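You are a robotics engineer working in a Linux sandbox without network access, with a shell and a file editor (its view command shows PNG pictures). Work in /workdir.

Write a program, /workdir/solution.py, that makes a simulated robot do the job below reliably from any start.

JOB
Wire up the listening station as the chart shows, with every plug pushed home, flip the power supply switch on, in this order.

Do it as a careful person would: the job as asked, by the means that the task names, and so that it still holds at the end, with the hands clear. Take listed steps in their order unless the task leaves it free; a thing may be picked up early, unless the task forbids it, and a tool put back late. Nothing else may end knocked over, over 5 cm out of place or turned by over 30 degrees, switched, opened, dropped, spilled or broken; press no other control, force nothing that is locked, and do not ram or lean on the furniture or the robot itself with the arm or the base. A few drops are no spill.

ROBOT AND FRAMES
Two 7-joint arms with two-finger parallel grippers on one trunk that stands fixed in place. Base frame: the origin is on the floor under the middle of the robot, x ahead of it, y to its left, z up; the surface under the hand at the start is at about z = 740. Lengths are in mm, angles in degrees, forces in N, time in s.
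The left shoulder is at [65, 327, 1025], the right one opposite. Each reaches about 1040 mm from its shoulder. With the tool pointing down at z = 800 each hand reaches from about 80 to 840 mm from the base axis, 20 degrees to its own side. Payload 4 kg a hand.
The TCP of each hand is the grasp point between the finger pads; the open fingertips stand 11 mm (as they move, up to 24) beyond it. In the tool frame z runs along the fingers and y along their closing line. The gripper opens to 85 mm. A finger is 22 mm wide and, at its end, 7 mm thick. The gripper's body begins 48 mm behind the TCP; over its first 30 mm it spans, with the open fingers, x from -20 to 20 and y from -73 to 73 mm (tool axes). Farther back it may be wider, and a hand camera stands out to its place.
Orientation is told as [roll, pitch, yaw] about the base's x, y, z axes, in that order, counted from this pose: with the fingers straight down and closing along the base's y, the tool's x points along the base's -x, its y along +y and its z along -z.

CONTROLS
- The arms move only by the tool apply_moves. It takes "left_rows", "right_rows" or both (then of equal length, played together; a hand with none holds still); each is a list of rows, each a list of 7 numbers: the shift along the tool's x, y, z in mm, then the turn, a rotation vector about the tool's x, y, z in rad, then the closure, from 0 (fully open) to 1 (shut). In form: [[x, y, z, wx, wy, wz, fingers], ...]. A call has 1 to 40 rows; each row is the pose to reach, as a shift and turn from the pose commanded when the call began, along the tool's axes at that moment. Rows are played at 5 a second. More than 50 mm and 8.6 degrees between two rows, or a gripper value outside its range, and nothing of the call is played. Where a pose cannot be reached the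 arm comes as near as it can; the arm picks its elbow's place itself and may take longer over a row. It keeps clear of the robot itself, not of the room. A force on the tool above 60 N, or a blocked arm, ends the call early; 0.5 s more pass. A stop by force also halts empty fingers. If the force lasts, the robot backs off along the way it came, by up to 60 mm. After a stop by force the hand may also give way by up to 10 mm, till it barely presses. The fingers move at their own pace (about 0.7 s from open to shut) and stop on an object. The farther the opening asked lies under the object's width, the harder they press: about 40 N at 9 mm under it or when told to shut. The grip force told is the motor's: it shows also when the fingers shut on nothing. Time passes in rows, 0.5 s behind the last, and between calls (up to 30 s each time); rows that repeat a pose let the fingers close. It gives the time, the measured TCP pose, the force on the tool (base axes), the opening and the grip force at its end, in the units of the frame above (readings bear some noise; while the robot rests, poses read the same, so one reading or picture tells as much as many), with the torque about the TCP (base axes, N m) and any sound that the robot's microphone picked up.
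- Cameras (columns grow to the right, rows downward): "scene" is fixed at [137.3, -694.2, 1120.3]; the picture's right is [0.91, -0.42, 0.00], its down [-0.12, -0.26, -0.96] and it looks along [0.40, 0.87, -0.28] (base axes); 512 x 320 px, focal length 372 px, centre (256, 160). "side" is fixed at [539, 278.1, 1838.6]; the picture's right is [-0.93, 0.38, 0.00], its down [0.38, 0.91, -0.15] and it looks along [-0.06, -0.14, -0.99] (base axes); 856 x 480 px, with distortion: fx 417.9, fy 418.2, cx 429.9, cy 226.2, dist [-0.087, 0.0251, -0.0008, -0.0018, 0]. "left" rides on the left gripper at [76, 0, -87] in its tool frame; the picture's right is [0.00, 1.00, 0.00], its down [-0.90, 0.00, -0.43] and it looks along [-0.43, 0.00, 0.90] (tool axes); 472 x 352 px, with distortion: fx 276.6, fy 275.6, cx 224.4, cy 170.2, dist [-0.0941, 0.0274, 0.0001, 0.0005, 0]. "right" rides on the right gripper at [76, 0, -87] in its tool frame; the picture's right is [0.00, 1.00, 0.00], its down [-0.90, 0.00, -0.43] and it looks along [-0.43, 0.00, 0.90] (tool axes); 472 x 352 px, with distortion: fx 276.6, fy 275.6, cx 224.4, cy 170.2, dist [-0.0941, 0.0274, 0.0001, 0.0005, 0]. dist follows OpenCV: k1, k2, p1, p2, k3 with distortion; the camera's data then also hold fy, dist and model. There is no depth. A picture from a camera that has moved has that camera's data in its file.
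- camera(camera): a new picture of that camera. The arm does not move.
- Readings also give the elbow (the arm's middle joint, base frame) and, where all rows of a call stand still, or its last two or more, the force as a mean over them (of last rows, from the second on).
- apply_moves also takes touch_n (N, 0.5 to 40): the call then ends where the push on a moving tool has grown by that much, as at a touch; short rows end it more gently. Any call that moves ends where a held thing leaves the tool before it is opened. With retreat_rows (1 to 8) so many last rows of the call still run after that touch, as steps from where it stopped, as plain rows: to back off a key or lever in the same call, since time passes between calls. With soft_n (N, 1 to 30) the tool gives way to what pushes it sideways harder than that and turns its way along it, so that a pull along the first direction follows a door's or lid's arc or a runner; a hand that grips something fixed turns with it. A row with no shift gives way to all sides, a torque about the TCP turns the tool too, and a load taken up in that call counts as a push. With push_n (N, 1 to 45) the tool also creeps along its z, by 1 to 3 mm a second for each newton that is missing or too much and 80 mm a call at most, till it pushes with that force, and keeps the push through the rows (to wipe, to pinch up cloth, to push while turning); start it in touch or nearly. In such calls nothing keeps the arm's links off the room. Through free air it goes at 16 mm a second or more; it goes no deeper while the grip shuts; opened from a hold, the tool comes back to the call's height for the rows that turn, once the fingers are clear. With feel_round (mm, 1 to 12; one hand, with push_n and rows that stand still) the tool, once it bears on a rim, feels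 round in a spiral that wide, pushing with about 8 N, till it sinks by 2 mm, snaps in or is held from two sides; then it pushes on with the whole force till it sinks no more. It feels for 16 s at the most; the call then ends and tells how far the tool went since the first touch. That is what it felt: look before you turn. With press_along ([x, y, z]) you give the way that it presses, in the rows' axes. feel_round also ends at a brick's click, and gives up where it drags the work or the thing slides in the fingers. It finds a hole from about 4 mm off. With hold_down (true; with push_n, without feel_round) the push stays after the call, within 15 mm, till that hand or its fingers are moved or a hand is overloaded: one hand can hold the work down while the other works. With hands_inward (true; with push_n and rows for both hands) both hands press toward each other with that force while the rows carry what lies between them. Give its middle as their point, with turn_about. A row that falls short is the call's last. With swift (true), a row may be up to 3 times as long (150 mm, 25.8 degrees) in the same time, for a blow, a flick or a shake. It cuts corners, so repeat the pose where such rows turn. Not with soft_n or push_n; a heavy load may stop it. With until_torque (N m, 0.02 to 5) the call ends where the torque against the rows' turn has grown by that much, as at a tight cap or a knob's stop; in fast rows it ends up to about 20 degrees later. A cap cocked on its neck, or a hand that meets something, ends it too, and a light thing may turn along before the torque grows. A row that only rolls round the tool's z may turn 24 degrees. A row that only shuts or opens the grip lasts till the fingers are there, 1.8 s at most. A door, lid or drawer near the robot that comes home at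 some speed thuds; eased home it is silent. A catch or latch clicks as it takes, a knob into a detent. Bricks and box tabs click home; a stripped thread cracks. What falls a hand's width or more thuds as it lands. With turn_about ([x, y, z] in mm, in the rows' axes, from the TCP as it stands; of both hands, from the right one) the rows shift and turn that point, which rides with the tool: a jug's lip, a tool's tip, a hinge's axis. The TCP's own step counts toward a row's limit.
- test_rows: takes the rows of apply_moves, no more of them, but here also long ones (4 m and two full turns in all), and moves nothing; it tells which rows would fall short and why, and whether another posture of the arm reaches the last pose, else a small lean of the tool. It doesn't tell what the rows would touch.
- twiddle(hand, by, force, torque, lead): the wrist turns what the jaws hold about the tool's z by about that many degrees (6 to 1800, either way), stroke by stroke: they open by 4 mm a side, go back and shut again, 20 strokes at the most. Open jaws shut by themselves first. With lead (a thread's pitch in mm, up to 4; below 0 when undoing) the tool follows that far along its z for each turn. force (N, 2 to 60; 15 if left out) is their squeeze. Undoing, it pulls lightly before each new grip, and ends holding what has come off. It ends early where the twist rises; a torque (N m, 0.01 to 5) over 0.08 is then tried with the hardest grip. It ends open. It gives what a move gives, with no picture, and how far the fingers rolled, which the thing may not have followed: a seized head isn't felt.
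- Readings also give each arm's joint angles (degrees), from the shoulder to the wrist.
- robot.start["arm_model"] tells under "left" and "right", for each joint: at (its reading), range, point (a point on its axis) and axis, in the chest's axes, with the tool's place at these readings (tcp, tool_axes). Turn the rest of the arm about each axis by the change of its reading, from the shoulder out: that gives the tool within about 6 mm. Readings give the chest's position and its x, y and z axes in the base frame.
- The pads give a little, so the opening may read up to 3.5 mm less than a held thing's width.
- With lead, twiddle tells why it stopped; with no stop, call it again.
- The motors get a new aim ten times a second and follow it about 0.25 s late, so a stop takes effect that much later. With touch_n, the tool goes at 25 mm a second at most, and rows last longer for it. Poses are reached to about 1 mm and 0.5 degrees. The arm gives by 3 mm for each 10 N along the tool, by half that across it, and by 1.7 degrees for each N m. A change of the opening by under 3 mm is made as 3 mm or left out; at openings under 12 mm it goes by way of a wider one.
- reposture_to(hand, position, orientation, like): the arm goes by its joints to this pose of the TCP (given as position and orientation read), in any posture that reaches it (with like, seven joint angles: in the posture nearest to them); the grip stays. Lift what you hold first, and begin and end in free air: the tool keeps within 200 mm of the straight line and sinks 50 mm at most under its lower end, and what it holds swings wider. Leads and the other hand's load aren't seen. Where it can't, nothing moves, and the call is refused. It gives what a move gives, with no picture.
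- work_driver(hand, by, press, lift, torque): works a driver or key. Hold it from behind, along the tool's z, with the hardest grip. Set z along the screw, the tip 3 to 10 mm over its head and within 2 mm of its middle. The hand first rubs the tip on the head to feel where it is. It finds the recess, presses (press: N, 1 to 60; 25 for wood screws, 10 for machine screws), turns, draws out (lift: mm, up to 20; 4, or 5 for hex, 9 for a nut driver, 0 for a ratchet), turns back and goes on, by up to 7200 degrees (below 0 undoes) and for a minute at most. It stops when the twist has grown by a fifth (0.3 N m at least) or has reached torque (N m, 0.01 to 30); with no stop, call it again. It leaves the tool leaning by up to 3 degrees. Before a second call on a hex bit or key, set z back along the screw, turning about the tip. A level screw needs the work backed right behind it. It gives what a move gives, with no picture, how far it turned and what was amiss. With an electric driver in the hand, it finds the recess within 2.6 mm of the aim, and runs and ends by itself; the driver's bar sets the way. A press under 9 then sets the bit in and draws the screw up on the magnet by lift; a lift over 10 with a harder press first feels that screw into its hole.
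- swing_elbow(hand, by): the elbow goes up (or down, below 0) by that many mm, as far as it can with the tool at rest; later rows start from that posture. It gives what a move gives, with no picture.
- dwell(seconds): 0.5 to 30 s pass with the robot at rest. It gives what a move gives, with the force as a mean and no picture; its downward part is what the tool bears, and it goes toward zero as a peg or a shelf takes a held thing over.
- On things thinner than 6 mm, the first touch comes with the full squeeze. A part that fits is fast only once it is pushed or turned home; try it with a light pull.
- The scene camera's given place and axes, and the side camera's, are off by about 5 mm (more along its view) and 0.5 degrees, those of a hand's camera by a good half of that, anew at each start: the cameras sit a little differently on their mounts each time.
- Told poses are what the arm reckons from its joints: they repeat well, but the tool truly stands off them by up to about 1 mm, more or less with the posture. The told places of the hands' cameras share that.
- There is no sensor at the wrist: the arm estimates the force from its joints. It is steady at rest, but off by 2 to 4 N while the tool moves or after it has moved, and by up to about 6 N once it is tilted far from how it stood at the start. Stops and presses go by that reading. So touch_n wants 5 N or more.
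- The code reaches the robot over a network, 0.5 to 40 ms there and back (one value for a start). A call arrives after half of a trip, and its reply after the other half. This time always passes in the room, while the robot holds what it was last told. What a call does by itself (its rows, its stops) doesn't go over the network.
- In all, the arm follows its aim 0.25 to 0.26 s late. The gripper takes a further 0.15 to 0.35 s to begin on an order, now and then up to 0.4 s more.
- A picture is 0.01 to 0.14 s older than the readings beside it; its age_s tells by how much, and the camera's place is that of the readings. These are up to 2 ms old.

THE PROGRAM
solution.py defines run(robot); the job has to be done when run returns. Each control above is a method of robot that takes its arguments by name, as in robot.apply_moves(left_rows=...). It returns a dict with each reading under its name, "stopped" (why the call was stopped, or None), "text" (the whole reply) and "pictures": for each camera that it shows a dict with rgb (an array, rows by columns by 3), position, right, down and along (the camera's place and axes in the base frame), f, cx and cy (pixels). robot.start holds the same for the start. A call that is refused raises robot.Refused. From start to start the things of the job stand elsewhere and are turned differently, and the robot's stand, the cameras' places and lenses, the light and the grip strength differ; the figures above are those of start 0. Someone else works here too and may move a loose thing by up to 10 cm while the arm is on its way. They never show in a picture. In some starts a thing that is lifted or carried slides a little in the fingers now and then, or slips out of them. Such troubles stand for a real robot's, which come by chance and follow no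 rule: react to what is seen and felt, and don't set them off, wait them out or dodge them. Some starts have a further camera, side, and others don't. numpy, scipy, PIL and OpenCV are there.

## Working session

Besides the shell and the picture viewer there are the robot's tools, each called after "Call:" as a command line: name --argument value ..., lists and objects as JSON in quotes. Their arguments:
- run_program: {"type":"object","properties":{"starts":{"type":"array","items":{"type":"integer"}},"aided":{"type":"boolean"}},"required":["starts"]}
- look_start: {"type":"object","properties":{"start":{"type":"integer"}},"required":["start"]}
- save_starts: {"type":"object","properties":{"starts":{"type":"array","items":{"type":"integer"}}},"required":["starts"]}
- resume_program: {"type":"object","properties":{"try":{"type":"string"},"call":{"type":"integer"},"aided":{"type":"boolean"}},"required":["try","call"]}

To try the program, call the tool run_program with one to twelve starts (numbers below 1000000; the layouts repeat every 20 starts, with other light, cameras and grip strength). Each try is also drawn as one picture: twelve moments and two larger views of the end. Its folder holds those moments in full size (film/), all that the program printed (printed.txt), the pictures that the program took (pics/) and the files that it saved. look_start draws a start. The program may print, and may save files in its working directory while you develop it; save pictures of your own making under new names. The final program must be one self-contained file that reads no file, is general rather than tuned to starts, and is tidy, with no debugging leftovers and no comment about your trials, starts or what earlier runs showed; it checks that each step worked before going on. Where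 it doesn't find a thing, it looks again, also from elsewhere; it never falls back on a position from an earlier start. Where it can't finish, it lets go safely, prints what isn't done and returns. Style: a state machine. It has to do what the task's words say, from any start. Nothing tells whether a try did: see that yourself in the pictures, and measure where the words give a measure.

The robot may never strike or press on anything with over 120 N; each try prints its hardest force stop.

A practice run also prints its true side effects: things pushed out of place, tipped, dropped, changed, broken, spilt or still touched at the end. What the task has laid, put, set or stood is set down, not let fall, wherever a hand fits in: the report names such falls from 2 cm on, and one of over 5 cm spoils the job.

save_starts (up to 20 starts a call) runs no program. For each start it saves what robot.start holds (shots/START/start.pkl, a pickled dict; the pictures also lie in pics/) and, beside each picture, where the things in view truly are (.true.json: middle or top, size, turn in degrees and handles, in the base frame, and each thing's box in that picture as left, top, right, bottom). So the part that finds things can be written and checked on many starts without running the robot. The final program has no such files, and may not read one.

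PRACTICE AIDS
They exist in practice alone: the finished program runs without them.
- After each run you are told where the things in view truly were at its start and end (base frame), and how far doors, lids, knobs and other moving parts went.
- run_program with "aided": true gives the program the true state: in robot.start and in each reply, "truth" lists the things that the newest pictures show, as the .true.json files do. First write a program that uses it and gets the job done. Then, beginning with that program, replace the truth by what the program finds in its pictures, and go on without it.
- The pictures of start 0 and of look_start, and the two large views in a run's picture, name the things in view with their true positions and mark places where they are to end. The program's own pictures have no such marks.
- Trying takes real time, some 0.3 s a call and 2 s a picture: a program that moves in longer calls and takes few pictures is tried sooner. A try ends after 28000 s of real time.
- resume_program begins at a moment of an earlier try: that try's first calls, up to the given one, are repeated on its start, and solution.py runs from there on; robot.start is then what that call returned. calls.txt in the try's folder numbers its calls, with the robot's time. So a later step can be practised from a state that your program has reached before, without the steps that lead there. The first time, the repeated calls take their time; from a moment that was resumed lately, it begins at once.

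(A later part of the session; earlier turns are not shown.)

Call:
run_program --starts '[0]' --aided true

```text
start 0: the program ran to its end; ended at 880 s after 726 calls; force stops 0; side effects: none; picture: runs/011_start0/film.png
truly, at the start (base frame, mm): yellow lead middle [426.0, 275.0, 742.0]; yellow plug middle [509.0, 355.0, 746.0], turned -63.0 degrees; yellow plug middle [539.0, 294.0, 746.0], turned -63.0 degrees; red lead middle [342.0, -33.0, 741.0]; red plug middle [446.0, 16.0, 746.0], turned -82.0 degrees; red plug middle [456.0, -51.0, 746.0], turned -82.0 degrees; grey lead middle [437.0, 442.0, 742.0]; grey plug middle [538.0, 496.0, 745.0], turned -79.0 degrees; grey plug middle [551.0, 429.0, 745.0], turned -79.0 degrees; blue lead middle [379.0, -190.0, 743.0]; blue plug middle [496.0, -195.0, 746.0], turned -109.0 degrees; blue plug middle [474.0, -259.0, 746.0], turned -109.0 degrees; white lead middle [415.0, 113.0, 742.0]; white plug middle [525.0, 155.0, 745.0], turned -86.0 degrees; white plug middle [530.0, 87.0, 745.0], turned -86.0 degrees; power supply switch middle [672.0, 435.0, 804.0], turned to -12.0 degrees (shut -12.0, open 12.0)
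truly, at the end (base frame, mm): yellow lead middle [518.0, 394.0, 749.0]; yellow plug middle [614.0, 461.0, 770.0], turned 85.0 degrees; yellow plug middle [615.0, 306.0, 769.0], turned -90.0 degrees; red lead middle [516.0, 288.0, 753.0]; red plug middle [615.0, 409.0, 770.0], turned -89.0 degrees; red plug middle [615.0, 167.0, 769.0], turned -91.0 degrees; grey lead middle [505.0, 186.0, 755.0]; grey plug middle [614.0, 250.0, 771.0], turned -90.0 degrees; grey plug middle [615.0, 124.0, 770.0], turned -91.0 degrees; blue lead middle [507.0, 4.0, 752.0]; blue plug middle [617.0, 80.0, 770.0], turned -89.0 degrees; blue plug middle [617.0, -80.0, 770.0], turned -90.0 degrees; white lead middle [514.0, -117.0, 753.0]; white plug middle [618.0, -2.0, 770.0], turned -90.0 degrees; white plug middle [618.0, -230.0, 770.0], turned -90.0 degrees; power supply switch middle [673.0, 435.0, 804.0], turned to 12.0 degrees (shut -12.0, open 12.0)
truly, parts that move: power supply switch turns from -12 (shut) to 12 (open) degrees: -12 at the start, -12 to 12 on the way, 12 at the end
 home 4   ('MISSING', ['blue']) 
 612s #502 HOP ('grey', None) grey [-83, -200, -30] -> computer video left  
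      push True err [0.4, 0.4] dy -0.8 true plug y,z err [-0.5, 2.0] yaw 0 tilt 88 [(-7.6, -11), (-5.7, -16), (-1.0, -17, 'S'), (-1.1, -4)]
 636s #525 survey home 5   ('MISSING', ['blue']) 
 638s #528 HOP ('grey', None) grey [-89, -102, 30] -> screen video left  
      push True err [-0.2, 0.4] dy -0.2 true plug y,z err [-0.0, 2.0] yaw 0 tilt 86 [(-6.8, -8), (-4.0, -15), (-1.0, -18, 'S'), (-1.2, -4)]
 666s #553 survey home 6   ('MISSING', ['blue']) 
 668s #556 HOP ('white', None) white [-67, -765, -16] -> [-100, -515, 0] right  
 683s #566 survey home 6 ['w>b', 'w>b']   
 685s #569 HOP ('white', -800) white [-99, -515, 30] -> [-84, -744, 0] right  
 699s #579 survey home 6 ['w>b'] [('blue', [-158, -695], 0.56)]  
 702s #582 HOP ('white', -800) white [-102, -808, -37] -> [-68, -836, 0] right  
 716s #592 survey home 6    
 718s #595 HOP ('blue', None) blue [-135, -630, -19] -> [-100, -394, 0] right  
 732s #605 survey home 6    
 735s #608 HOP ('blue', None) blue [-155, -689, -60] -> [-68, -514, 0] right {'tilt': 0, 'gap': 5.0, 'along': -2} 
 750s #618 survey home 6    
 754s #621 HOP ('blue', None) blue [-101, -396, 25] -> computer net left  
      push True err [0.3, -0.5] dy 0.0 true plug y,z err [-0.5, 1.0] yaw 0 tilt 92 [(-6.0, -6), (-4.1, -12), (0.2, -13, 'S'), (-0.0, -3)]
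 777s #639 survey home 7    
 780s #642 HOP ('blue', None) blue [-66, -514, -9] -> receiver net right  
      push True err [-0.1, -0.1] dy -0.2 true plug y,z err [0.1, -0.7] yaw 0 tilt 90 [(-5.6, -6), (-4.0, -14), (-0.6, -14), (1.1, -22, 'S'), (0.8, -5)]
 799s #659 survey home 8    
 802s #662 HOP ('white', None) white [-83, -742, -10] -> [-100, -560, 0] right  
 816s #672 survey home 8    
 819s #675 HOP ('white', None) white [-68, -830, -40] -> speaker in right  
      push True err [0.3, -0.1] dy 0.0 true plug y,z err [0.3, -0.7] yaw 0 tilt 91 [(-6.0, -5), (-3.9, -12), (0.6, -12, 'S'), (0.4, -4)]
 840s #692 survey home 9    
 842s #695 HOP ('white', None) white [-98, -564, 30] -> computer sound right  
      push True err [0.0, 0.5] dy 0.0 true plug y,z err [1.0, -0.7] yaw 0 tilt 90 [(-6.3, -8), (-5.0, -13), (-0.7, -14, 'S'), (-0.9, -4)]
 864s #714 survey home 10    y-17.0/0.59 y-24.0/0.61 r-17.0/0.62 r-15.0/0.56 g-17.0/0.44 g-14.5/0.54 b-15.5/0.51 b-14.5/0.70 w-16.0/0.71 w-18.0/0.66
      ! call 724 None [] click
 880s #726 flip_switch -> None
Wired up and switched on.
```

```bash
cd /workdir; ls; ls runs; wc -l src/*; cat runs/011_start0/printed.txt | head -200
```

```text
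__pycache__
dev
pics
runs
shots
solution.py
src
start0
002_start0
003_start0
004_start0
005_start8
006_start0
006_start2
006_start9
007_start15
008_start1
008_start4
008_start6
009_start10
009_start11
009_start12
009_start13
009_start14
009_start15
009_start17
009_start18
009_start3
009_start5
009_start7
009_start8
010_start0
011_start0
  124 src/a_head.py
  185 src/b_view.py
  215 src/c_leads.py
  112 src/d_arm.py
  153 src/e_plan.py
  432 src/f_job.py
    6 src/make.sh
   29 src/z_collect.py
   63 src/z_debug.py
 1319 total
  28s #5 locate_station -> calibrate_cameras
  42s #23 [[0.74, -2.17, -1.04, 0.02, -0.32, 0.24, 629.53, 435.65, 739.02, 0.18], [-0.28, -3.85, 3.25, 0.15, 0.12, -0.17, 628.33, 434.39, 740.7, 0.18]]
  45s #26 survey home 0    
  48s #29 HOP ('grey', 180) grey [-91, 61, 12] -> [-68, 216, 0] left  
  62s #39 survey home 0    
  66s #42 HOP ('grey', 180) grey [-77, -3, -26] -> [-68, 144, 0] left  
  80s #52 survey home 0    
  84s #55 HOP ('yellow', None) yellow [-120, -81, 27] -> supply out A left  
      push True err [0.3, 0.5] dy -0.8 true plug y,z err [-0.7, 1.0] yaw 0 tilt 90 [(-6.6, -6), (-4.8, -12), (-3.5, -20), (0.8, -23, 'S'), (0.5, -3)]
 105s #72 survey home 1    
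 109s #75 HOP ('yellow', None) yellow [-88, -139, -13] -> screen power left  
      push True err [-0.4, -0.5] dy -0.2 true plug y,z err [-0.0, 1.0] yaw 0 tilt 90 [(-5.2, -6), (-1.8, -10), (0.5, -14, 'S'), (0.4, -4)]
 129s #91 survey home 2    
 132s #94 HOP ('white', -800) white [-101, -348, 4] -> [-100, -580, 0] right  
 147s #104 survey home 2 ['w>r', 'w>r']   
 150s #107 HOP ('white', -800) white [-103, -286, 56] -> [-100, -517, 0] left  
 167s #117 survey home 1 ['w>r', 'w>r', 'w>b']   y-16.5/0.60 y-23.5/0.59
 171s #119 HOP ('white', -800) yellow [-24, -130, 0] -> screen power left  
 176s #122    grasp -> insert_plug opening 11.9 dz 0.1 F [1, 0, 0]
      push False err [0.4, 0.0] dy 0.0 true plug y,z err [-0.1, 1.0] yaw 0 tilt 90 [(-9.6, -16), (-9.2, -23), (-8.8, -32), (-7.4, -38), (-5.5, -45), (-5.1, -46), (-5.1, -46), (-4.8, -46), (-4.7, -46), (-4.6, -46), (-4.3, -46), (-4.1, -46), (-3.8, -46), (-3.6, -46), (-3.5, -46), (-3.2, -46), (-3.1, -46), (-5.1, -7)]
      ! call 142 None [] pop
      push True err [-0.1, -0.1] dy 0.0 true plug y,z err [0.9, 3.0] yaw 0 tilt 94 [(-7.9, -9), (-4.9, -14, 'S'), (-5.2, -3)]
 209s #155 survey home 2 ['w>r', 'w>r', 'w>b']   
 211s #158 HOP ('white', -800) white [-99, -581, -26] -> [-100, -815, 0] right  
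 225s #168 survey home 2 ['w>b', 'w>b']   
 228s #171 HOP ('white', -800) white [-99, -525, 57] -> [-68, -764, 0] right  
 248s #187 survey home 1   ('MISSING', ['blue']) y-30.0/0.37 y-23.5/0.62
 251s #189 HOP ('white', -800) yellow [-30, 26, 0] -> supply out A left  
 256s #192    grasp -> insert_plug opening 11.9 dz 0.2 F [1, -1, -1]
      ! call 204 stopped in row 2 (left hand): the arm was blocked; the commanded pose is now the measured one [] None
      push False err [-0.2, 0.0] dy 0.0 true plug y,z err [-0.8, 1.0] yaw 0 tilt 90 [(-15.0, -23), (-14.0, -31), (-10.0, -34), (-8.3, -38), (-7.6, -41), (-6.7, -43), (-6.4, -43), (-6.0, -43), (-5.7, -43), (-5.3, -43), (-5.1, -43), (-4.8, -6)]
      ! call 205 None [] pop
      ! call 217 stopped in row 3 (left hand): the arm was blocked; the commanded pose is now the measured one [] None
      push False err [-0.1, -0.4] dy 0.0 true plug y,z err [-0.8, 4.0] yaw 0 tilt 97 [(-15.6, -27), (-13.8, -31), (-12.3, -36), (-10.7, -37), (-8.9, -39), (-7.2, -39), (-3.6, -39), (-1.9, -39), (-1.9, -1)]
      push False err [0.1, -0.2] dy 0.0 true plug y,z err [-0.8, 4.0] yaw 0 tilt 97 [(-3.1, 0), (-1.8, -7), (-1.6, -19), (1.5, -20), (4.9, -21), (6.6, -28), (6.9, -36), (7.2, -38), (7.5, -41), (6.2, -2)]
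      push False err [-0.2, -0.1] dy 0.0 true plug y,z err [-0.8, 4.0] yaw 0 tilt 97 [(-2.9, -1), (1.9, -1), (5.9, -3), (6.1, -12), (6.4, -23), (6.8, -31), (7.2, -38), (7.1, -40), (7.4, -44), (6.1, -7)]
      push False err [-0.4, 0.5] dy 2.0 true plug y,z err [-0.8, 4.0] yaw 0 tilt 97 [(-5.0, -2), (0.8, 0), (4.9, -2), (6.2, -9), (6.4, -20), (6.6, -29), (7.0, -36), (7.2, -38), (7.4, -41), (6.2, -4)]
      push False err [-0.4, 0.6] dy -2.0 true plug y,z err [-0.8, 4.0] yaw 0 tilt 97 [(-3.6, -1), (1.4, 0), (6.0, -3), (6.3, -12), (6.5, -20), (6.7, -31), (7.0, -37), (7.3, -40), (7.4, -44), (6.0, -4)]
 354s #279 set_aside -> set_down
 367s #291 survey home 1   ('MISSING', ['blue']) 
 371s #294 HOP ('yellow', None) yellow [-99, 36, 73] -> supply out A left  
      push False err [-0.2, 0.4] dy -0.5 true plug y,z err [0.3, 3.0] yaw 95 tilt 80 [(-5.2, -7), (-4.4, -16), (-4.0, -24), (-2.9, -33), (-2.6, -38), (-2.4, -40), (-2.0, -41), (-1.6, -42), (-0.9, -43), (-0.4, -44), (-1.8, -8)]
 398s #314 set_aside -> set_down
 408s #326 survey home 1   ('MISSING', ['blue']) 
 411s #329 HOP ('yellow', None) yellow [-72, 25, 39] -> supply out A left  
      push True err [-0.2, 0.3] dy -0.5 true plug y,z err [-0.7, 4.0] yaw 91 tilt 79 [(-5.5, -7), (-5.3, -16), (-5.1, -25), (-4.8, -35), (-4.4, -38), (-4.1, -39), (-3.8, -42), (-3.4, -43), (7.5, -38, 'S'), (6.3, -6)]
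 441s #356 survey home 2   ('MISSING', ['blue']) 
 444s #359 HOP ('red', None) red [-183, -419, 8] -> [-100, -188, 0] left  
 463s #375 survey home 2   ('MISSING', ['blue']) 
 467s #378 HOP ('red', None) red [-171, -480, -65] -> computer power left  
      push True err [0.4, -0.1] dy -0.8 true plug y,z err [-0.7, -0.0] yaw 0 tilt 93 [(-6.8, -9), (-5.3, -15), (-2.0, -18), (0.1, -24, 'S'), (-0.3, -4)]
 493s #402 survey home 3   ('MISSING', ['blue']) 
 496s #405 HOP ('red', None) red [-101, -190, 23] -> supply out B left  
      push True err [0.2, -0.4] dy -0.2 true plug y,z err [-0.3, -0.0] yaw 0 tilt 90 [(-5.9, -7), (-4.5, -13), (0.2, -14, 'S'), (0.1, -3)]
 522s #429 survey home 4   ('MISSING', ['blue']) 
 525s #432 HOP ('grey', None) grey [-67, 144, 5] -> [-76, -83, 0] left  
 544s #448 survey home 4   ('MISSING', ['blue']) 
 548s #451 HOP ('grey', None) grey [-68, 207, 51] -> [-100, 97, 0] left  
 567s #467 survey home 4   ('MISSING', ['blue']) 
 570s #470 HOP ('grey', None) grey [-75, -80, -27] -> [-84, -202, 0] left  
 585s #480 survey home 4  [('blue', [-151, -624], 0.42)]  
 589s #483 HOP ('grey', None) grey [-99, 92, 54] -> [-92, -96, 0] left  
 609s #499 survey home 4   ('MISSING', ['blue']) 
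 612s #502 HOP ('grey', None) grey [-83, -200, -30] -> computer video left  
      push True err [0.4, 0.4] dy -0.8 true plug y,z err [-0.5, 2.0] yaw 0 tilt 88 [(-7.6, -11), (-5.7, -16), (-1.0, -17, 'S'), (-1.1, -4)]
 636s #525 survey home 5   ('MISSING', ['blue']) 
 638s #528 HOP ('grey', None) grey [-89, -102, 30] -> screen video left  
      push True err [-0.2, 0.4] dy -0.2 true plug y,z err [-0.0, 2.0] yaw 0 tilt 86 [(-6.8, -8), (-4.0, -15), (-1.0, -18, 'S'), (-1.2, -4)]
 666s #553 survey home 6   ('MISSING', ['blue']) 
 668s #556 HOP ('white', None) white [-67, -765, -16] -> [-100, -515, 0] right  
 683s #566 survey home 6 ['w>b', 'w>b']   
 685s #569 HOP ('white', -800) white [-99, -515, 30] -> [-84, -744, 0] right  
 699s #579 survey home 6 ['w>b'] [('blue', [-158, -695], 0.56)]  
 702s #582 HOP ('white', -800) white [-102, -808, -37] -> [-68, -836, 0] right  
 716s #592 survey home 6    
 718s #595 HOP ('blue', None) blue [-135, -630, -19] -> [-100, -394, 0] right  
 732s #605 survey home 6    
 735s #608 HOP ('blue', None) blue [-155, -689, -60] -> [-68, -514, 0] right {'tilt': 0, 'gap': 5.0, 'along': -2} 
 750s #618 survey home 6    
 754s #621 HOP ('blue', None) blue [-101, -396, 25] -> computer net left  
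      push True err [0.3, -0.5] dy 0.0 true plug y,z err [-0.5, 1.0] yaw 0 tilt 92 [(-6.0, -6), (-4.1, -12), (0.2, -13, 'S'), (-0.0, -3)]
 777s #639 survey home 7    
 780s #642 HOP ('blue', None) blue [-66, -514, -9] -> receiver net right  
      push True err [-0.1, -0.1] dy -0.2 true plug y,z err [0.1, -0.7] yaw 0 tilt 90 [(-5.6, -6), (-4.0, -14), (-0.6, -14), (1.1, -22, 'S'), (0.8, -5)]
 799s #659 survey home 8    
 802s #662 HOP ('white', None) white [-83, -742, -10] -> [-100, -560, 0] right  
 816s #672 survey home 8    
 819s #675 HOP ('white', None) white [-68, -830, -40] -> speaker in right  
      push True err [0.3, -0.1] dy 0.0 true plug y,z err [0.3, -0.7] yaw 0 tilt 91 [(-6.0, -5), (-3.9, -12), (0.6, -12, 'S'), (0.4, -4)]
 840s #692 survey home 9    
 842s #695 HOP ('white', None) white [-98, -564, 30] -> computer sound right  
      push True err [0.0, 0.5] dy 0.0 true plug y,z err [1.0, -0.7] yaw 0 tilt 90 [(-6.3, -8), (-5.0, -13), (-0.7, -14, 'S'), (-0.9, -4)]
 864s #714 survey home 10    y-17.0/0.59 y-24.0/0.61 r-17.0/0.62 r-15.0/0.56 g-17.0/0.44 g-14.5/0.54 b-15.5/0.51 b-14.5/0.70 w-16.0/0.71 w-18.0/0.66
      ! call 724 None [] click
 880s #726 flip_switch -> None
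Wired up and switched on.
```

```bash
cd /workdir; cat src/a_head.py src/b_view.py
```

```text
"""Wire up the listening station as its chart shows, then switch the power supply on.

Everything is worked out in the station's frame: the origin lies on the table under the
middle of the supply's front, x runs into the devices, y to the left and z up. Lengths are
in mm, angles in degrees. A pose is [x, y, z, roll, pitch, yaw].

Leads that are lifted out from under each other interlock. So a lead is only plugged in
once its loop will cover no loose lead; leads that are in the way are first put aside.
A lead travels in hops, one plug at a time, so that its other plug is never dragged.
"""
import heapq
import itertools
from collections import Counter
from dataclasses import dataclass, field
from functools import cached_property, lru_cache

import cv2
import numpy as np
from scipy import ndimage, sparse
from scipy.optimize import least_squares
from scipy.sparse.csgraph import dijkstra
from scipy.spatial.transform import Rotation

# ---------------------------------------------------------------------------- the station

TABLE_HEIGHT = 740.0
TABLE_FRONT, TABLE_LEFT, TABLE_RIGHT = -275.0, 258.0, -900.0
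SOCKET_HEIGHT = 30.0
SWITCH = np.array([42.0, 0.0, 64.0])

# Front parts of the devices: y from, y to, height, colour as a ratio to the table's green.
DEVICES = {
    "supply": (-59, 59, 62, (0.72, 0.51, 0.68)),
    "screen": (-222, -94, 56, (2.13, 1.48, 1.83)),
    "computer": (-458, -245, 57, (1.06, 0.89, 1.35)),
    "receiver": (-592, -483, 61, (1.00, 0.76, 0.73)),
    "speaker": (-705, -622, 120, (1.06, 0.59, 0.64)),
}
MONITOR = (35, -232, -84, 175)   # its front, y from, y to, height

# Sockets: y, kind of hole, brightness of the panel round it.
SOCKETS = {
    "supply out A": (26.2, "power", 0.25),
    "supply out B": (-26.2, "power", 0.25),
    "screen power": (-129.5, "power", 1.0),
    "screen video": (-185.5, "video", 1.0),
    "computer power": (-268.8, "power", 0.55),
    "computer video": (-311.0, "video", 0.55),
    "computer net": (-355.0, "net", 0.55),
    "computer mic": (-396.6, "jack", 0.55),
    "computer sound": (-436.3, "jack", 0.55),
    "receiver net": (-514.4, "net", 0.55),
    "receiver phones": (-562.4, "jack", 0.55),
    "speaker in": (-664.6, "jack", 0.25),
}
# Holes: half width, half height, round or not.
HOLES = {"power": (3.2, 3.2, True), "jack": (2.2, 2.2, True),
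         "video": (7.5, 2.75, False), "net": (6.5, 4.6, False)}

# The chart: each lead's left and right socket.
CHART = {
    "yellow": ("supply out A", "screen power"),
    "red": ("supply out B", "computer power"),
    "grey": ("screen video", "computer video"),
    "blue": ("computer net", "receiver net"),
    "white": ("computer sound", "speaker in"),
}


@dataclass(frozen=True)
class PlugKind:
    width: float
    height: float
    tip: float        # length of the part that enters the socket
    hue: float        # direction of its tint against the table
    tint: float       # strength of that tint
    light: float      # how much lighter than the table it is, for each unit of tint


PLUGS = {
    "yellow": PlugKind(12, 12, 10, -43, 1.25, 0.42),
    "red": PlugKind(12, 12, 10, 4, 1.45, -0.30),
    "grey": PlugKind(21, 11, 9, 37, 0.52, 0.15),
    "blue": PlugKind(15, 13, 13, 92, 0.88, -0.18),
    "white": PlugKind(11, 11, 14, 32, 0.78, 0.80),
}
BODY, BOOT = 28.0, 10.0   # lengths of a plug's body and of the sleeve behind it

# ------------------------------------------------------------------------------ the robot

TOOL_DOWN = np.diag([-1.0, 1.0, -1.0])
WORK_POSTURE = [-61, 30, -90, 97, -150, -83, -36]   # elbow out, wrist free to turn both ways
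FULL_OPENING = 85.0
FINGERTIP = 24.0          # beyond the TCP, with the fingers nearly shut
WRIST = 310.0             # behind the TCP
STRETCH = (250.0, 718.0)  # how near and how far the wrist can be from the shoulder
YAW_LIMIT = 112.0


def rotation(angles):
    return Rotation.from_euler("xyz", angles, degrees=True).as_matrix()


def tool_axes(pose):
    return rotation(pose[3:]) @ TOOL_DOWN


def heading(yaw):
    return np.array([np.cos(np.radians(yaw)), np.sin(np.radians(yaw))])


def wrap(angle):
    return (angle + 180.0) % 360.0 - 180.0


def shifted(pose, x=0.0, y=0.0, z=0.0):
    return np.asarray(pose, float) + [x, y, z, 0, 0, 0]


def grid(xs, ys, zs):
    """All points of these coordinates; single values give no axis."""
    return np.stack(np.meshgrid(xs, ys, zs, indexing="ij"), -1).squeeze().astype(float)


# --------------------------------------------------------------------------------- seeing

class View:
    """A hand camera's picture, with the camera's place in the station's frame."""

    def __init__(self, picture, mount, station):
        self.picture = picture
        u, _, v = np.linalg.svd([picture["right"], picture["down"], picture["along"]])
        axes = u @ v
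        turn = rotation([0, 0, station[3]])
        self.position = (picture["position"] + mount[:3] @ axes - station[:3]) @ turn
        self.axes = Rotation.from_rotvec(np.radians(mount[3:])).as_matrix() @ axes @ turn

    @cached_property
    def rgb(self):
        return self.picture["rgb"].astype(np.float32)

    def project(self, points):
        picture = self.picture
        local = (np.asarray(points, float) - self.position) @ self.axes.T
        depth = np.maximum(local[..., 2], 1.0)
        x, y = (np.clip(local[..., i] / depth, -1.5, 1.5) for i in (0, 1))
        k1, k2, p1, p2, k3 = picture.get("dist", np.zeros(5))
        r2 = x * x + y * y
        gain = 1 + r2 * (k1 + r2 * (k2 + r2 * k3))
        u = x * gain + 2 * p1 * x * y + p2 * (r2 + 2 * x * x)
        v = y * gain + 2 * p2 * x * y + p1 * (r2 + 2 * y * y)
        return np.stack([picture["f"] * u + picture["cx"],
                         picture.get("fy", picture["f"]) * v + picture["cy"]], -1)

    def shows(self, point, margin=12):
        u, v = self.project(point)
        rows, columns = self.rgb.shape[:2]
        return margin < u < columns - margin and margin < v < rows - margin

    def sample(self, points, image=None, outside=0.0):
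        """The picture (or an image derived from it) at a 2-D array of points."""
        pixels = self.project(points).astype(np.float32)
        return cv2.remap(self.rgb if image is None else image, pixels[..., 0], pixels[..., 1],
                         cv2.INTER_LINEAR, borderValue=(outside,) * 3)

    @cached_property
    def ratio(self):
        """The picture divided by the table's colour, which cancels light and colour cast."""
        rgb = cv2.blur(self.rgb, (3, 3)) + 4
        chroma = np.log(rgb[..., ::2] / rgb[..., 1:2])
        green = (chroma.max(-1) < -0.08) & (chroma.sum(-1) < -0.35) & (rgb[..., 1] > 50)
        if green.sum() < 500:
            return np.zeros_like(self.rgb)
        green &= np.abs(chroma - np.median(chroma[green], 0)).max(-1) < 0.07
        weight = cv2.erode(green.astype(np.float32), np.ones((3, 3)))[..., None]
        table = np.concatenate([self.rgb * weight, weight], -1)
        small = cv2.GaussianBlur(cv2.resize(table, None, fx=0.125, fy=0.125,
                                            interpolation=cv2.INTER_AREA), (0, 0), 3)
        small += 0.01 * np.append(np.median(self.rgb[green], 0), 1).astype(np.float32)
        return self.rgb / cv2.resize(small[..., :3] / small[..., 3:], self.rgb.shape[1::-1])

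    @cached_property
    def tints(self):
        """Images from 0 to 1: how far each pixel shows each lead's colour, and the table's."""
        a, light, b = np.moveaxis(against_table(cv2.GaussianBlur(self.ratio, (0, 0), 0.5)), -1, 0)
        strength, hue = np.hypot(a, b), np.degrees(np.arctan2(b, a))
        near = np.ones((3, 3))
        white = np.clip((cv2.dilate(light, near) / (cv2.dilate(strength, near) + 0.01) - 0.42)
                        / 0.16, 0, 1)
        tints = {colour: np.minimum(strength / kind.tint, 1)
                 * np.exp(-(wrap(hue - kind.hue) / 21) ** 4) for colour, kind in PLUGS.items()}
        tints["white"] *= white
        tints["grey"] *= 1 - white
        tints["table"] = 1 - np.minimum(sum(tints.values()), 1)
        return tints


def against_table(ratio):
    """Red tint, lightness and blue tint. The tints are zero on the table, even in shadow."""
    return ratio - np.stack([ratio[..., 1], np.ones_like(ratio[..., 1]), ratio[..., 1]], -1)


def station_patches():
    """Points on the devices' tops and on the table before them, with their colours."""
    patches = [(grid([-22, -13, -4], np.arange(-720, 80, 16), 0), (1, 1, 1))]
    for low, high, top, colour in DEVICES.values():
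        patches.append((grid([4, 13, 22], np.linspace(low + 4, high - 4, 12), top), colour))
        patches.append((grid(0, np.linspace(low + 4, high - 4, 12), [4, 10]), None))
    patches.append((SWITCH + grid([-8, -3, 3, 8], [-5, -2, 2, 5], 0), (2.15, 0.78, 0.95)))
    return patches


def find_station(pictures):
    """The station's rough place [x, y, z, yaw] by its colours, and how well they match."""
    views = [View(picture, np.zeros(6), np.zeros(4)) for picture in pictures]
    logs = [np.log(cv2.blur(view.ratio, (3, 3)) + 0.02) for view in views]
    layers = []
    for points, colour in station_patches():
        images = []
        for log in logs:
            gap = log - np.log(np.add(colour or (1, 1, 1), 0.02)).astype(np.float32)
            light = gap.mean(-1)
            like = np.exp(-((gap - light[..., None]) ** 2).sum(-1) / 0.025 - light ** 2 / 0.25)
            images.append(like if colour else 1 - like)
        layers.append((points.reshape(-1, 3), images))

    def best(xs, ys, yaws):
        origins = grid(xs, ys, TABLE_HEIGHT).reshape(-1, 1, 3)
        results = []
        for yaw in yaws:
            score = 0
            for points, images in layers:
                placed = origins + points @ rotation([0, 0, yaw]).T
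                score = score + np.max([view.sample(placed, image)
                                        for view, image in zip(views, images)], 0).sum(1)
            results.append((score.max(), *origins[score.argmax(), 0], yaw))
        return max(results)

    _, x, y, _, yaw = best(np.arange(380, 860, 12), np.arange(-50, 700, 15), range(-12, 13, 3))
    near = np.arange(-18, 19, 2)
    score, *station = best(x + near, y + near, yaw + np.arange(-3, 3.1, 0.5))
    return np.array(station), score / sum(len(points) for points, _ in layers)


def socket_place(name):
    return np.array([0.0, SOCKETS[name][0], SOCKET_HEIGHT])


def find_socket(view, name, radius):
    """Where the picture shows that socket, within a radius of its place; else None."""
    pitch = 0.25
    _, kind, panel = SOCKETS[name]
    half_width, half_height, is_round = HOLES[kind]
    place = socket_place(name)
    if not view.shows(place) or np.linalg.norm(place - view.position) > 300:
        return None

    def patch(margin):
        spans = (int((half + margin) / pitch) for half in (half_width, half_height))
        return grid(0, *(np.arange(-n, n + 1) * pitch for n in spans))

    y, z = np.abs(patch(3))[..., 1], np.abs(patch(3))[..., 2]
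    edge = np.hypot(y, z) - half_width if is_round else np.maximum(y - half_width, z - half_height)
    model = np.select([edge < 0, edge < 0.8], [0.15, 0.8], panel).astype(np.float32)
    match = cv2.matchTemplate(view.sample(place + patch(3 + radius)).mean(-1),
                              cv2.GaussianBlur(model, (0, 0), 0.45 / pitch), cv2.TM_CCOEFF_NORMED)
    peak = np.array(np.unravel_index(match.argmax(), match.shape))
    last = np.array(match.shape) - 1
    if match.max() < 0.72 or (peak == 0).any() or (peak == last).any():
        return None
    return place + np.append(0, (peak - last / 2) * pitch)


def calibrate(pictures, station):
    """Fit the station's place and the cameras' mounts to the sockets in each hand's pictures.

    Gives a mount and a place of the station for each hand; the places may differ a little,
    which takes up the arms' own errors. Gives None if too few sockets were seen.
    """
    def unpack(guess):
        return [(own[:6], guess[:4] + np.append(own[6:], 0)) for own in guess[4:].reshape(2, 9)]

    def errors(guess):
        hands = unpack(guess)
        return np.concatenate([View(picture, *hands[hand]).project(places) - pixels
                               for hand, picture, places, pixels in sightings]).ravel()

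    def misfit(guess):
        doubt = np.tile(np.repeat([3.0, 0.3, 0.7], 3), 2)
        return np.concatenate([errors(guess) / 0.5, guess[4:] / doubt,
                               [(guess[2] - TABLE_HEIGHT) / 3]])

    fit = np.concatenate([station, np.zeros(18)])
    for radius in (14, 6, 3):
        sightings = []
        for hand, placement in enumerate(unpack(fit)):
            for picture in pictures[hand]:
                view = View(picture, *placement)
                found = {name: find_socket(view, name, radius) for name in SOCKETS}
                names = [name for name in found if found[name] is not None]
                if names:
                    sightings.append((hand, picture, [socket_place(name) for name in names],
                                      view.project([found[name] for name in names])))
        if min(sum(seen[0] == hand for seen in sightings) for hand in (0, 1)) < 4:
            return None
        fit = least_squares(misfit, fit, loss="soft_l1").x
    return unpack(fit) if np.median(np.abs(errors(fit))) < 0.7 else None
```

```bash
cd /workdir; cat src/c_leads.py src/d_arm.py
```

```text
@dataclass
class Plug:
    """A plug by the middle of its body and the way its tip points."""
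    colour: str
    place: np.ndarray
    yaw: float
    score: float = 0.0
    socket: str = None

    def point(self, along, across=0.0):
        return (self.place + np.multiply.outer(along, heading(self.yaw))
                + np.multiply.outer(across, heading(self.yaw + 90)))


def seated_plug(colour, socket):
    return Plug(colour, np.array([-BODY / 2, SOCKETS[socket][0]]), 0.0, socket=socket)


def at_height(points, z):
    return np.concatenate([points, np.full(np.shape(points)[:-1] + (1,), float(z))], -1)


def plug_patch(pitch, margin):
    """Coordinates along and across a plug that cover it and its surroundings."""
    reach = int(margin / pitch)
    return np.meshgrid(*(np.arange(-int(size / pitch) - reach, int(size / pitch) + reach + 1) * pitch
                         for size in (36, 17)), indexing="ij")


@lru_cache
def plug_model(colour, pitch):
    """Weights that are positive on a plug seen from above and negative round it."""
    kind = PLUGS[colour]
    along, across = plug_patch(pitch, 0)
    across = np.abs(across)
    body = (np.abs(along) <= BODY / 2) & (across <= kind.width / 2)
    tail = (along < 0) & (across <= np.where(along > -BODY / 2 - BOOT, 3.3, 1.5))
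    tip = (along > BODY / 2) & (along <= BODY / 2 + kind.tip + 1) & (across <= kind.width / 3)
    inside = body | tail | (tip & (colour == "grey"))
    band = (ndimage.distance_transform_edt(~(body | tail | tip)) * pitch <= 5.5) & (along > -28)
    band |= (along > 0) & (across <= 4)
    band &= ~(body | tail | tip)
    return (inside / inside.sum() - band / band.sum()).astype(np.float32) / 2


def fit_plug(view, colour, place, yaws, margin, pitch, z=7.5):
    """The best match of that plug near a place, with one of these yaws, at a height z."""
    evidence = view.tints[colour] - view.tints["table"]
    along, across = plug_patch(pitch, margin)
    best = None
    for yaw in yaws:
        guess = Plug(colour, place, yaw)
        points = at_height(guess.point(along, across), z)
        match = cv2.matchTemplate(view.sample(points, evidence), plug_model(colour, pitch),
                                  cv2.TM_CCORR)
        match = cv2.GaussianBlur(match, (0, 0), 0.6 / pitch)
        if best is None or match.max() > best.score:
            peak = np.unravel_index(match.argmax(), match.shape)
            offset = (peak - (np.array(match.shape) - 1) / 2) * pitch
            best = Plug(colour, guess.point(*offset), wrap(yaw), float(match.max()))
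    return best


class Survey:
    """The leads as they lie, from one picture of each hand; used sockets may hold a plug.

    plugs holds each lead's plugs, the left one first, and cables the course of each lead
    that isn't plugged in at both ends.
    """

    XS = np.arange(TABLE_FRONT - 20, -7, 2.0)
    YS = np.arange(TABLE_RIGHT, TABLE_LEFT + 12, 2.0)

    def __init__(self, views, used):
        self.views = views
        self.seam = (views[0].position[1] + views[1].position[1]) / 2
        self.maps = {name: self.mosaic(name) for name in PLUGS}
        self.maps["lead"] = np.minimum(sum(self.maps.values()), 1)
        self.plugs, self.cables = {}, {}
        for colour, sockets in CHART.items():
            home = [self.look_into(colour, socket) for socket in sockets if socket in used]
            home = [plug for plug in home if plug]
            plugs = home + self.find_loose(colour, home)[:2 - len(home)]
            if home:
                plugs = plugs if home[0].socket == sockets[0] else plugs[::-1]
            else:
                plugs.sort(key=lambda plug: -plug.place[1])
            self.plugs[colour] = plugs
            if len(plugs) == 2 and len(home) < 2:
                self.cables[colour] = self.trace(*self.plugs[colour])
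        self.crossings = [crossing for pair in itertools.permutations(self.cables, 2)
                          for crossing in self.hidden_places(*pair)]

    def view_of(self, place):
        return self.views[0 if place[1] > self.seam else 1]

    def mosaic(self, name):
        points = grid(self.XS, self.YS, 3)
        left, right = (view.sample(points, view.tints[name]) for view in self.views)
        return np.maximum(left * (self.YS > self.seam - 10), right * (self.YS < self.seam + 10))

    def cell(self, points):
        index = np.rint((np.asarray(points) - [self.XS[0], self.YS[0]]) / 2).astype(int)
        return (np.clip(index[..., 0], 0, len(self.XS) - 1),
                np.clip(index[..., 1], 0, len(self.YS) - 1))

    def apparent(self, plug, along=0.0):
        """Where on the map a point of a plug shows; a seated one stands above the table."""
        point = plug.point(along)
        if plug.socket is None:
            return point
        eye = self.view_of(point).position
        return eye[:2] + (point - eye[:2]) * (eye[2] - 3) / (eye[2] - SOCKET_HEIGHT)

    def look_into(self, colour, socket):
        """The plug that sticks in that socket, if there is one."""
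        seat = seated_plug(colour, socket).place
        plug = fit_plug(self.view_of(seat), colour, seat - [5, 0], [0], 11, 0.5, SOCKET_HEIGHT + 2)
        if plug.score < 0.25 or abs(plug.place[1] - seat[1]) > 7:
            return None
        return Plug(colour, np.array([plug.place[0], seat[1]]), 0.0, plug.score, socket)

    def find_loose(self, colour, home):
        thick = cv2.blur(self.maps[colour], (5, 5))
        thick[(self.XS < TABLE_FRONT + 4) | (self.XS > -18)] = 0
        found = []
        for _ in range(8):
            i, j = np.unravel_index(thick.argmax(), thick.shape)
            if thick[i, j] < 0.45:
                break
            thick[max(i - 8, 0):i + 9, max(j - 8, 0):j + 9] = 0
            place = np.array([self.XS[i], self.YS[j]])
            view = self.view_of(place)
            plug = fit_plug(view, colour, place, range(0, 360, 15), 14, 1.5)
            plug = fit_plug(view, colour, plug.place, plug.yaw + np.arange(-9, 10, 3), 3, 1.0)
            if plug.score > 0.42 and all(np.linalg.norm(plug.place - self.apparent(other)) > 22
                                         for other in home):
                found.append(plug)
        found.sort(key=lambda plug: -plug.score)
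        return [plug for k, plug in enumerate(found)
                if all(np.linalg.norm(plug.place - better.place) > 16 for better in found[:k])]

    def trace(self, start, end):
        """The cable from one plug to the other as points 2 mm apart: the cheapest way there."""
        own = self.maps[start.colour]
        cost = 1 / (np.minimum(own / 0.7, 1) ** 2 + 0.04 * self.maps["lead"] + 0.015)
        cost[self.XS < TABLE_FRONT + 2] = 3
        nodes = np.arange(cost.size).reshape(cost.shape)
        links = [(nodes[1:], nodes[:-1], 1), (nodes[:, 1:], nodes[:, :-1], 1),
                 (nodes[1:, 1:], nodes[:-1, :-1], 1.41), (nodes[1:, :-1], nodes[:-1, 1:], 1.41)]
        tails, heads = (np.concatenate([link[k].ravel() for link in links]) for k in (0, 1))
        lengths = np.concatenate([np.full(link[0].size, link[2]) for link in links])
        graph = sparse.csr_matrix((lengths * (cost.flat[tails] + cost.flat[heads]), (tails, heads)),
                                  shape=(cost.size, cost.size))
        first, last = (nodes[self.cell(self.apparent(plug, -BODY / 2))] for plug in (start, end))
        before = dijkstra(graph, directed=False, indices=last, return_predecessors=True)[1]
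        way = [first]
        while way[-1] != last:
            way.append(before[way[-1]])
        i, j = np.unravel_index(way, cost.shape)
        points = np.vstack([np.linspace(start.point(BODY / 2), start.point(-BODY / 2), 14),
                            np.stack([self.XS[i], self.YS[j]], -1),
                            np.linspace(end.point(-BODY / 2), end.point(BODY / 2), 14)])
        return ndimage.gaussian_filter1d(points, 2, axis=0, mode="nearest")

    def hidden_places(self, under, over):
        """Crossings (over, under, place) at which one lead's colour gives way to the other's."""
        cable = self.cables[under]
        gaps = np.linalg.norm(cable[:, None] - self.cables[over], axis=-1).min(1)
        stretches, count = ndimage.label((gaps < 9) & (cable[:, 0] > TABLE_FRONT + 4))
        colours = np.array([np.multiply(kind.tint, [heading(kind.hue)[0], 0.4 * kind.light,
                                                    heading(kind.hue)[1]])
                            for kind in (PLUGS[under], PLUGS[over])])
        way = np.gradient(cable, axis=0)
        normal = way[:, ::-1] * [1, -1] / (np.linalg.norm(way, axis=1, keepdims=True) + 1e-6)
        crossings = []
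        for label in range(1, count + 1):
            here = stretches == label
            points = cable[here, None] + normal[here, None] * np.linspace(-2, 2, 5)[:, None]
            view = self.view_of(points[0, 0])
            seen = against_table(view.sample(at_height(points, 5), view.ratio)) * [1, 0.4, 1]
            own, other = np.moveaxis(seen @ np.linalg.pinv(colours), -1, 0)
            share = own.max(1) / (own.max(1) + np.maximum(other.max(1), 0.3))
            if share.min() < 0.38:
                crossings.append((over, under, cable[here][share.argmin()]))
        return crossings

    def span(self, colour):
        """The stretch of y that a lead takes up."""
        ys = [plug.place[1] + side for plug in self.plugs[colour] for side in (-22, 22)]
        if colour in self.cables:
            ys += list(self.cables[colour][:, 1])
        return round(min(ys)), round(max(ys))

    def clearance(self, moving):
        """A map of the distance to the nearest thing, leaving out the plug that is to move."""
        taken = self.maps["lead"] > 0.3
        along, across = np.meshgrid(np.arange(-45, 32), np.arange(-17, 18))
        taken[self.cell(moving.point(along, across))] = False
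        for plug in itertools.chain(*self.plugs.values()):
            if plug.socket and plug is not moving:
                taken[self.cell(plug.point(np.arange(-75, 14)))] = True
        taken[self.XS < TABLE_FRONT] = taken[:, self.YS > TABLE_LEFT] = taken[:, 0] = True
        return 2 * ndimage.distance_transform_edt(~taken)


def is_crowded(view, plug):
    """Whether something lies where the fingers come down beside a plug."""
    edge = PLUGS[plug.colour].width / 2
    sides = np.arange(edge + 5, edge + 16)
    along, across = np.meshgrid(np.arange(-14, 11), np.concatenate([sides, -sides]))
    table = view.sample(at_height(plug.point(along, across), 3), view.tints["table"])
    return (table < 0.5).sum() > 10


# --------------------------------------------------------------------------------- moving

def hits_device(pose):
    """Whether the gripper or its camera would come too near a device at this pose."""
    outline = np.vstack([grid([-11, 11], [-26, 26], FINGERTIP).reshape(-1, 3),
                         grid([-15, 15], [-50, 50], -20).reshape(-1, 3),
                         grid([-20, 20], [-66, 0, 66], -48).reshape(-1, 3),
                         grid([-38, 38, 100], [-45, 45], -90).reshape(-1, 3)])
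    x, y, z = (pose[:3] + outline @ tool_axes(pose).T).T
    boxes = [(0, low, high, top) for low, high, top, _ in DEVICES.values()] + [MONITOR]
    return any(((x > front - 2) & (y > low - 15) & (y < high + 15) & (z < top + 8)).any()
               for front, low, high, top in boxes)


class Arm:
    """One arm with its hand camera. Each keeps its own fit of the station's place."""

    def __init__(self, rig, name):
        self.rig, self.name = rig, name
        self.side = 1 if name == "left" else -1
        self.mount = np.zeros(6)
        self.station = np.zeros(4)
        self.opening_asked = FULL_OPENING

    def reading(self, key):
        return self.rig.reply[f"{self.name}_{key}"]

    def from_base(self, pose):
        position = (np.asarray(pose[:3]) - self.station[:3]) @ rotation([0, 0, self.station[3]])
        return np.concatenate([position, np.subtract(pose[3:], [0, 0, self.station[3]])])

    @property
    def pose(self):
        return self.from_base([*self.reading("position"), *self.reading("orientation")])

    @property
    def force(self):
        force = self.rig.reply.get(f"{self.name}_mean force", self.reading("wrist_force"))
        return force @ rotation([0, 0, self.station[3]])

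    def rows(self, poses):
        """These poses as rows, counted from where the tool stands."""
        start = self.pose
        axes = tool_axes(start)
        return [[*((pose[:3] - start[:3]) @ axes).tolist(),
                 *Rotation.from_matrix(axes.T @ tool_axes(pose)).as_rotvec().tolist(),
                 1 - self.opening_asked / FULL_OPENING] for pose in poses]

    def stretch(self, pose):
        """How far the wrist is from the shoulder with the tool at this pose."""
        wrist = pose[:3] - WRIST * tool_axes(pose)[:, 2]
        return np.linalg.norm(wrist - self.from_base([60, 330 * self.side, 1025, 0, 0, 0])[:3])

    def reaches(self, pose):
        return STRETCH[0] < self.stretch(pose) < STRETCH[1] and not hits_device(pose)

    def can_follow(self, *path):
        text = self.rig.robot.test_rows(**{f"{self.name}_rows": self.rows(np.array(path))})["text"]
        return "fall short" not in text

    def move(self, *path, **options):
        return self.rig.move({self: path}, **options)

    def nudge(self, x=0.0, y=0.0, z=0.0, **options):
        """Shift the commanded pose, whether or not the tool is free to follow."""
        return self.move(shifted(self.pose, x, y, z), **options)

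    def place(self, pose, tolerance=0.6):
        """Go to a pose nearby and take out what the move leaves of its way."""
        for _ in range(3):
            if np.abs(pose - self.pose).max() < tolerance or not self.move(pose, step=10, settle=1):
                break

    def grip(self, opening):
        self.opening_asked = opening
        self.nudge(settle=1)
        return self.reading("opening")

    def picture(self):
        return self.rig.robot.camera(camera=self.name)["pictures"][self.name]

    def look(self):
        return View(self.picture(), self.mount, self.station)


class Rig:
    """The robot with its two arms and its latest readings."""

    def __init__(self, robot):
        self.robot, self.reply = robot, robot.start
        self.arms = [Arm(self, "left"), Arm(self, "right")]

    def move(self, paths, step=45.0, settle=0, **options):
        """Take the arms through their poses, in step. Tells whether nothing stopped them."""
        corners = np.array([[arm.pose, *path] for arm, path in paths.items()], float)
        poses = []
        for start, end in zip(corners.swapaxes(0, 1), corners.swapaxes(0, 1)[1:]):
            shift, turn = (np.linalg.norm(part, axis=1).max() for part in np.hsplit(end - start, 2))
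            poses += list(np.linspace(start, end, int(max(shift / step, turn / 7.5)) + 2)[1:])
        poses = np.array(poses + poses[-1:] * settle)
        for first in range(0, len(poses), 40):
            self.reply = self.robot.apply_moves(
                **{f"{arm.name}_rows": arm.rows(poses[first:first + 40, k])
                   for k, arm in enumerate(paths)}, **options)
            if self.reply["stopped"]:
                return False
        return True

    def heard(self, sound):
        return sound in str(self.reply.get("heard", ""))
```

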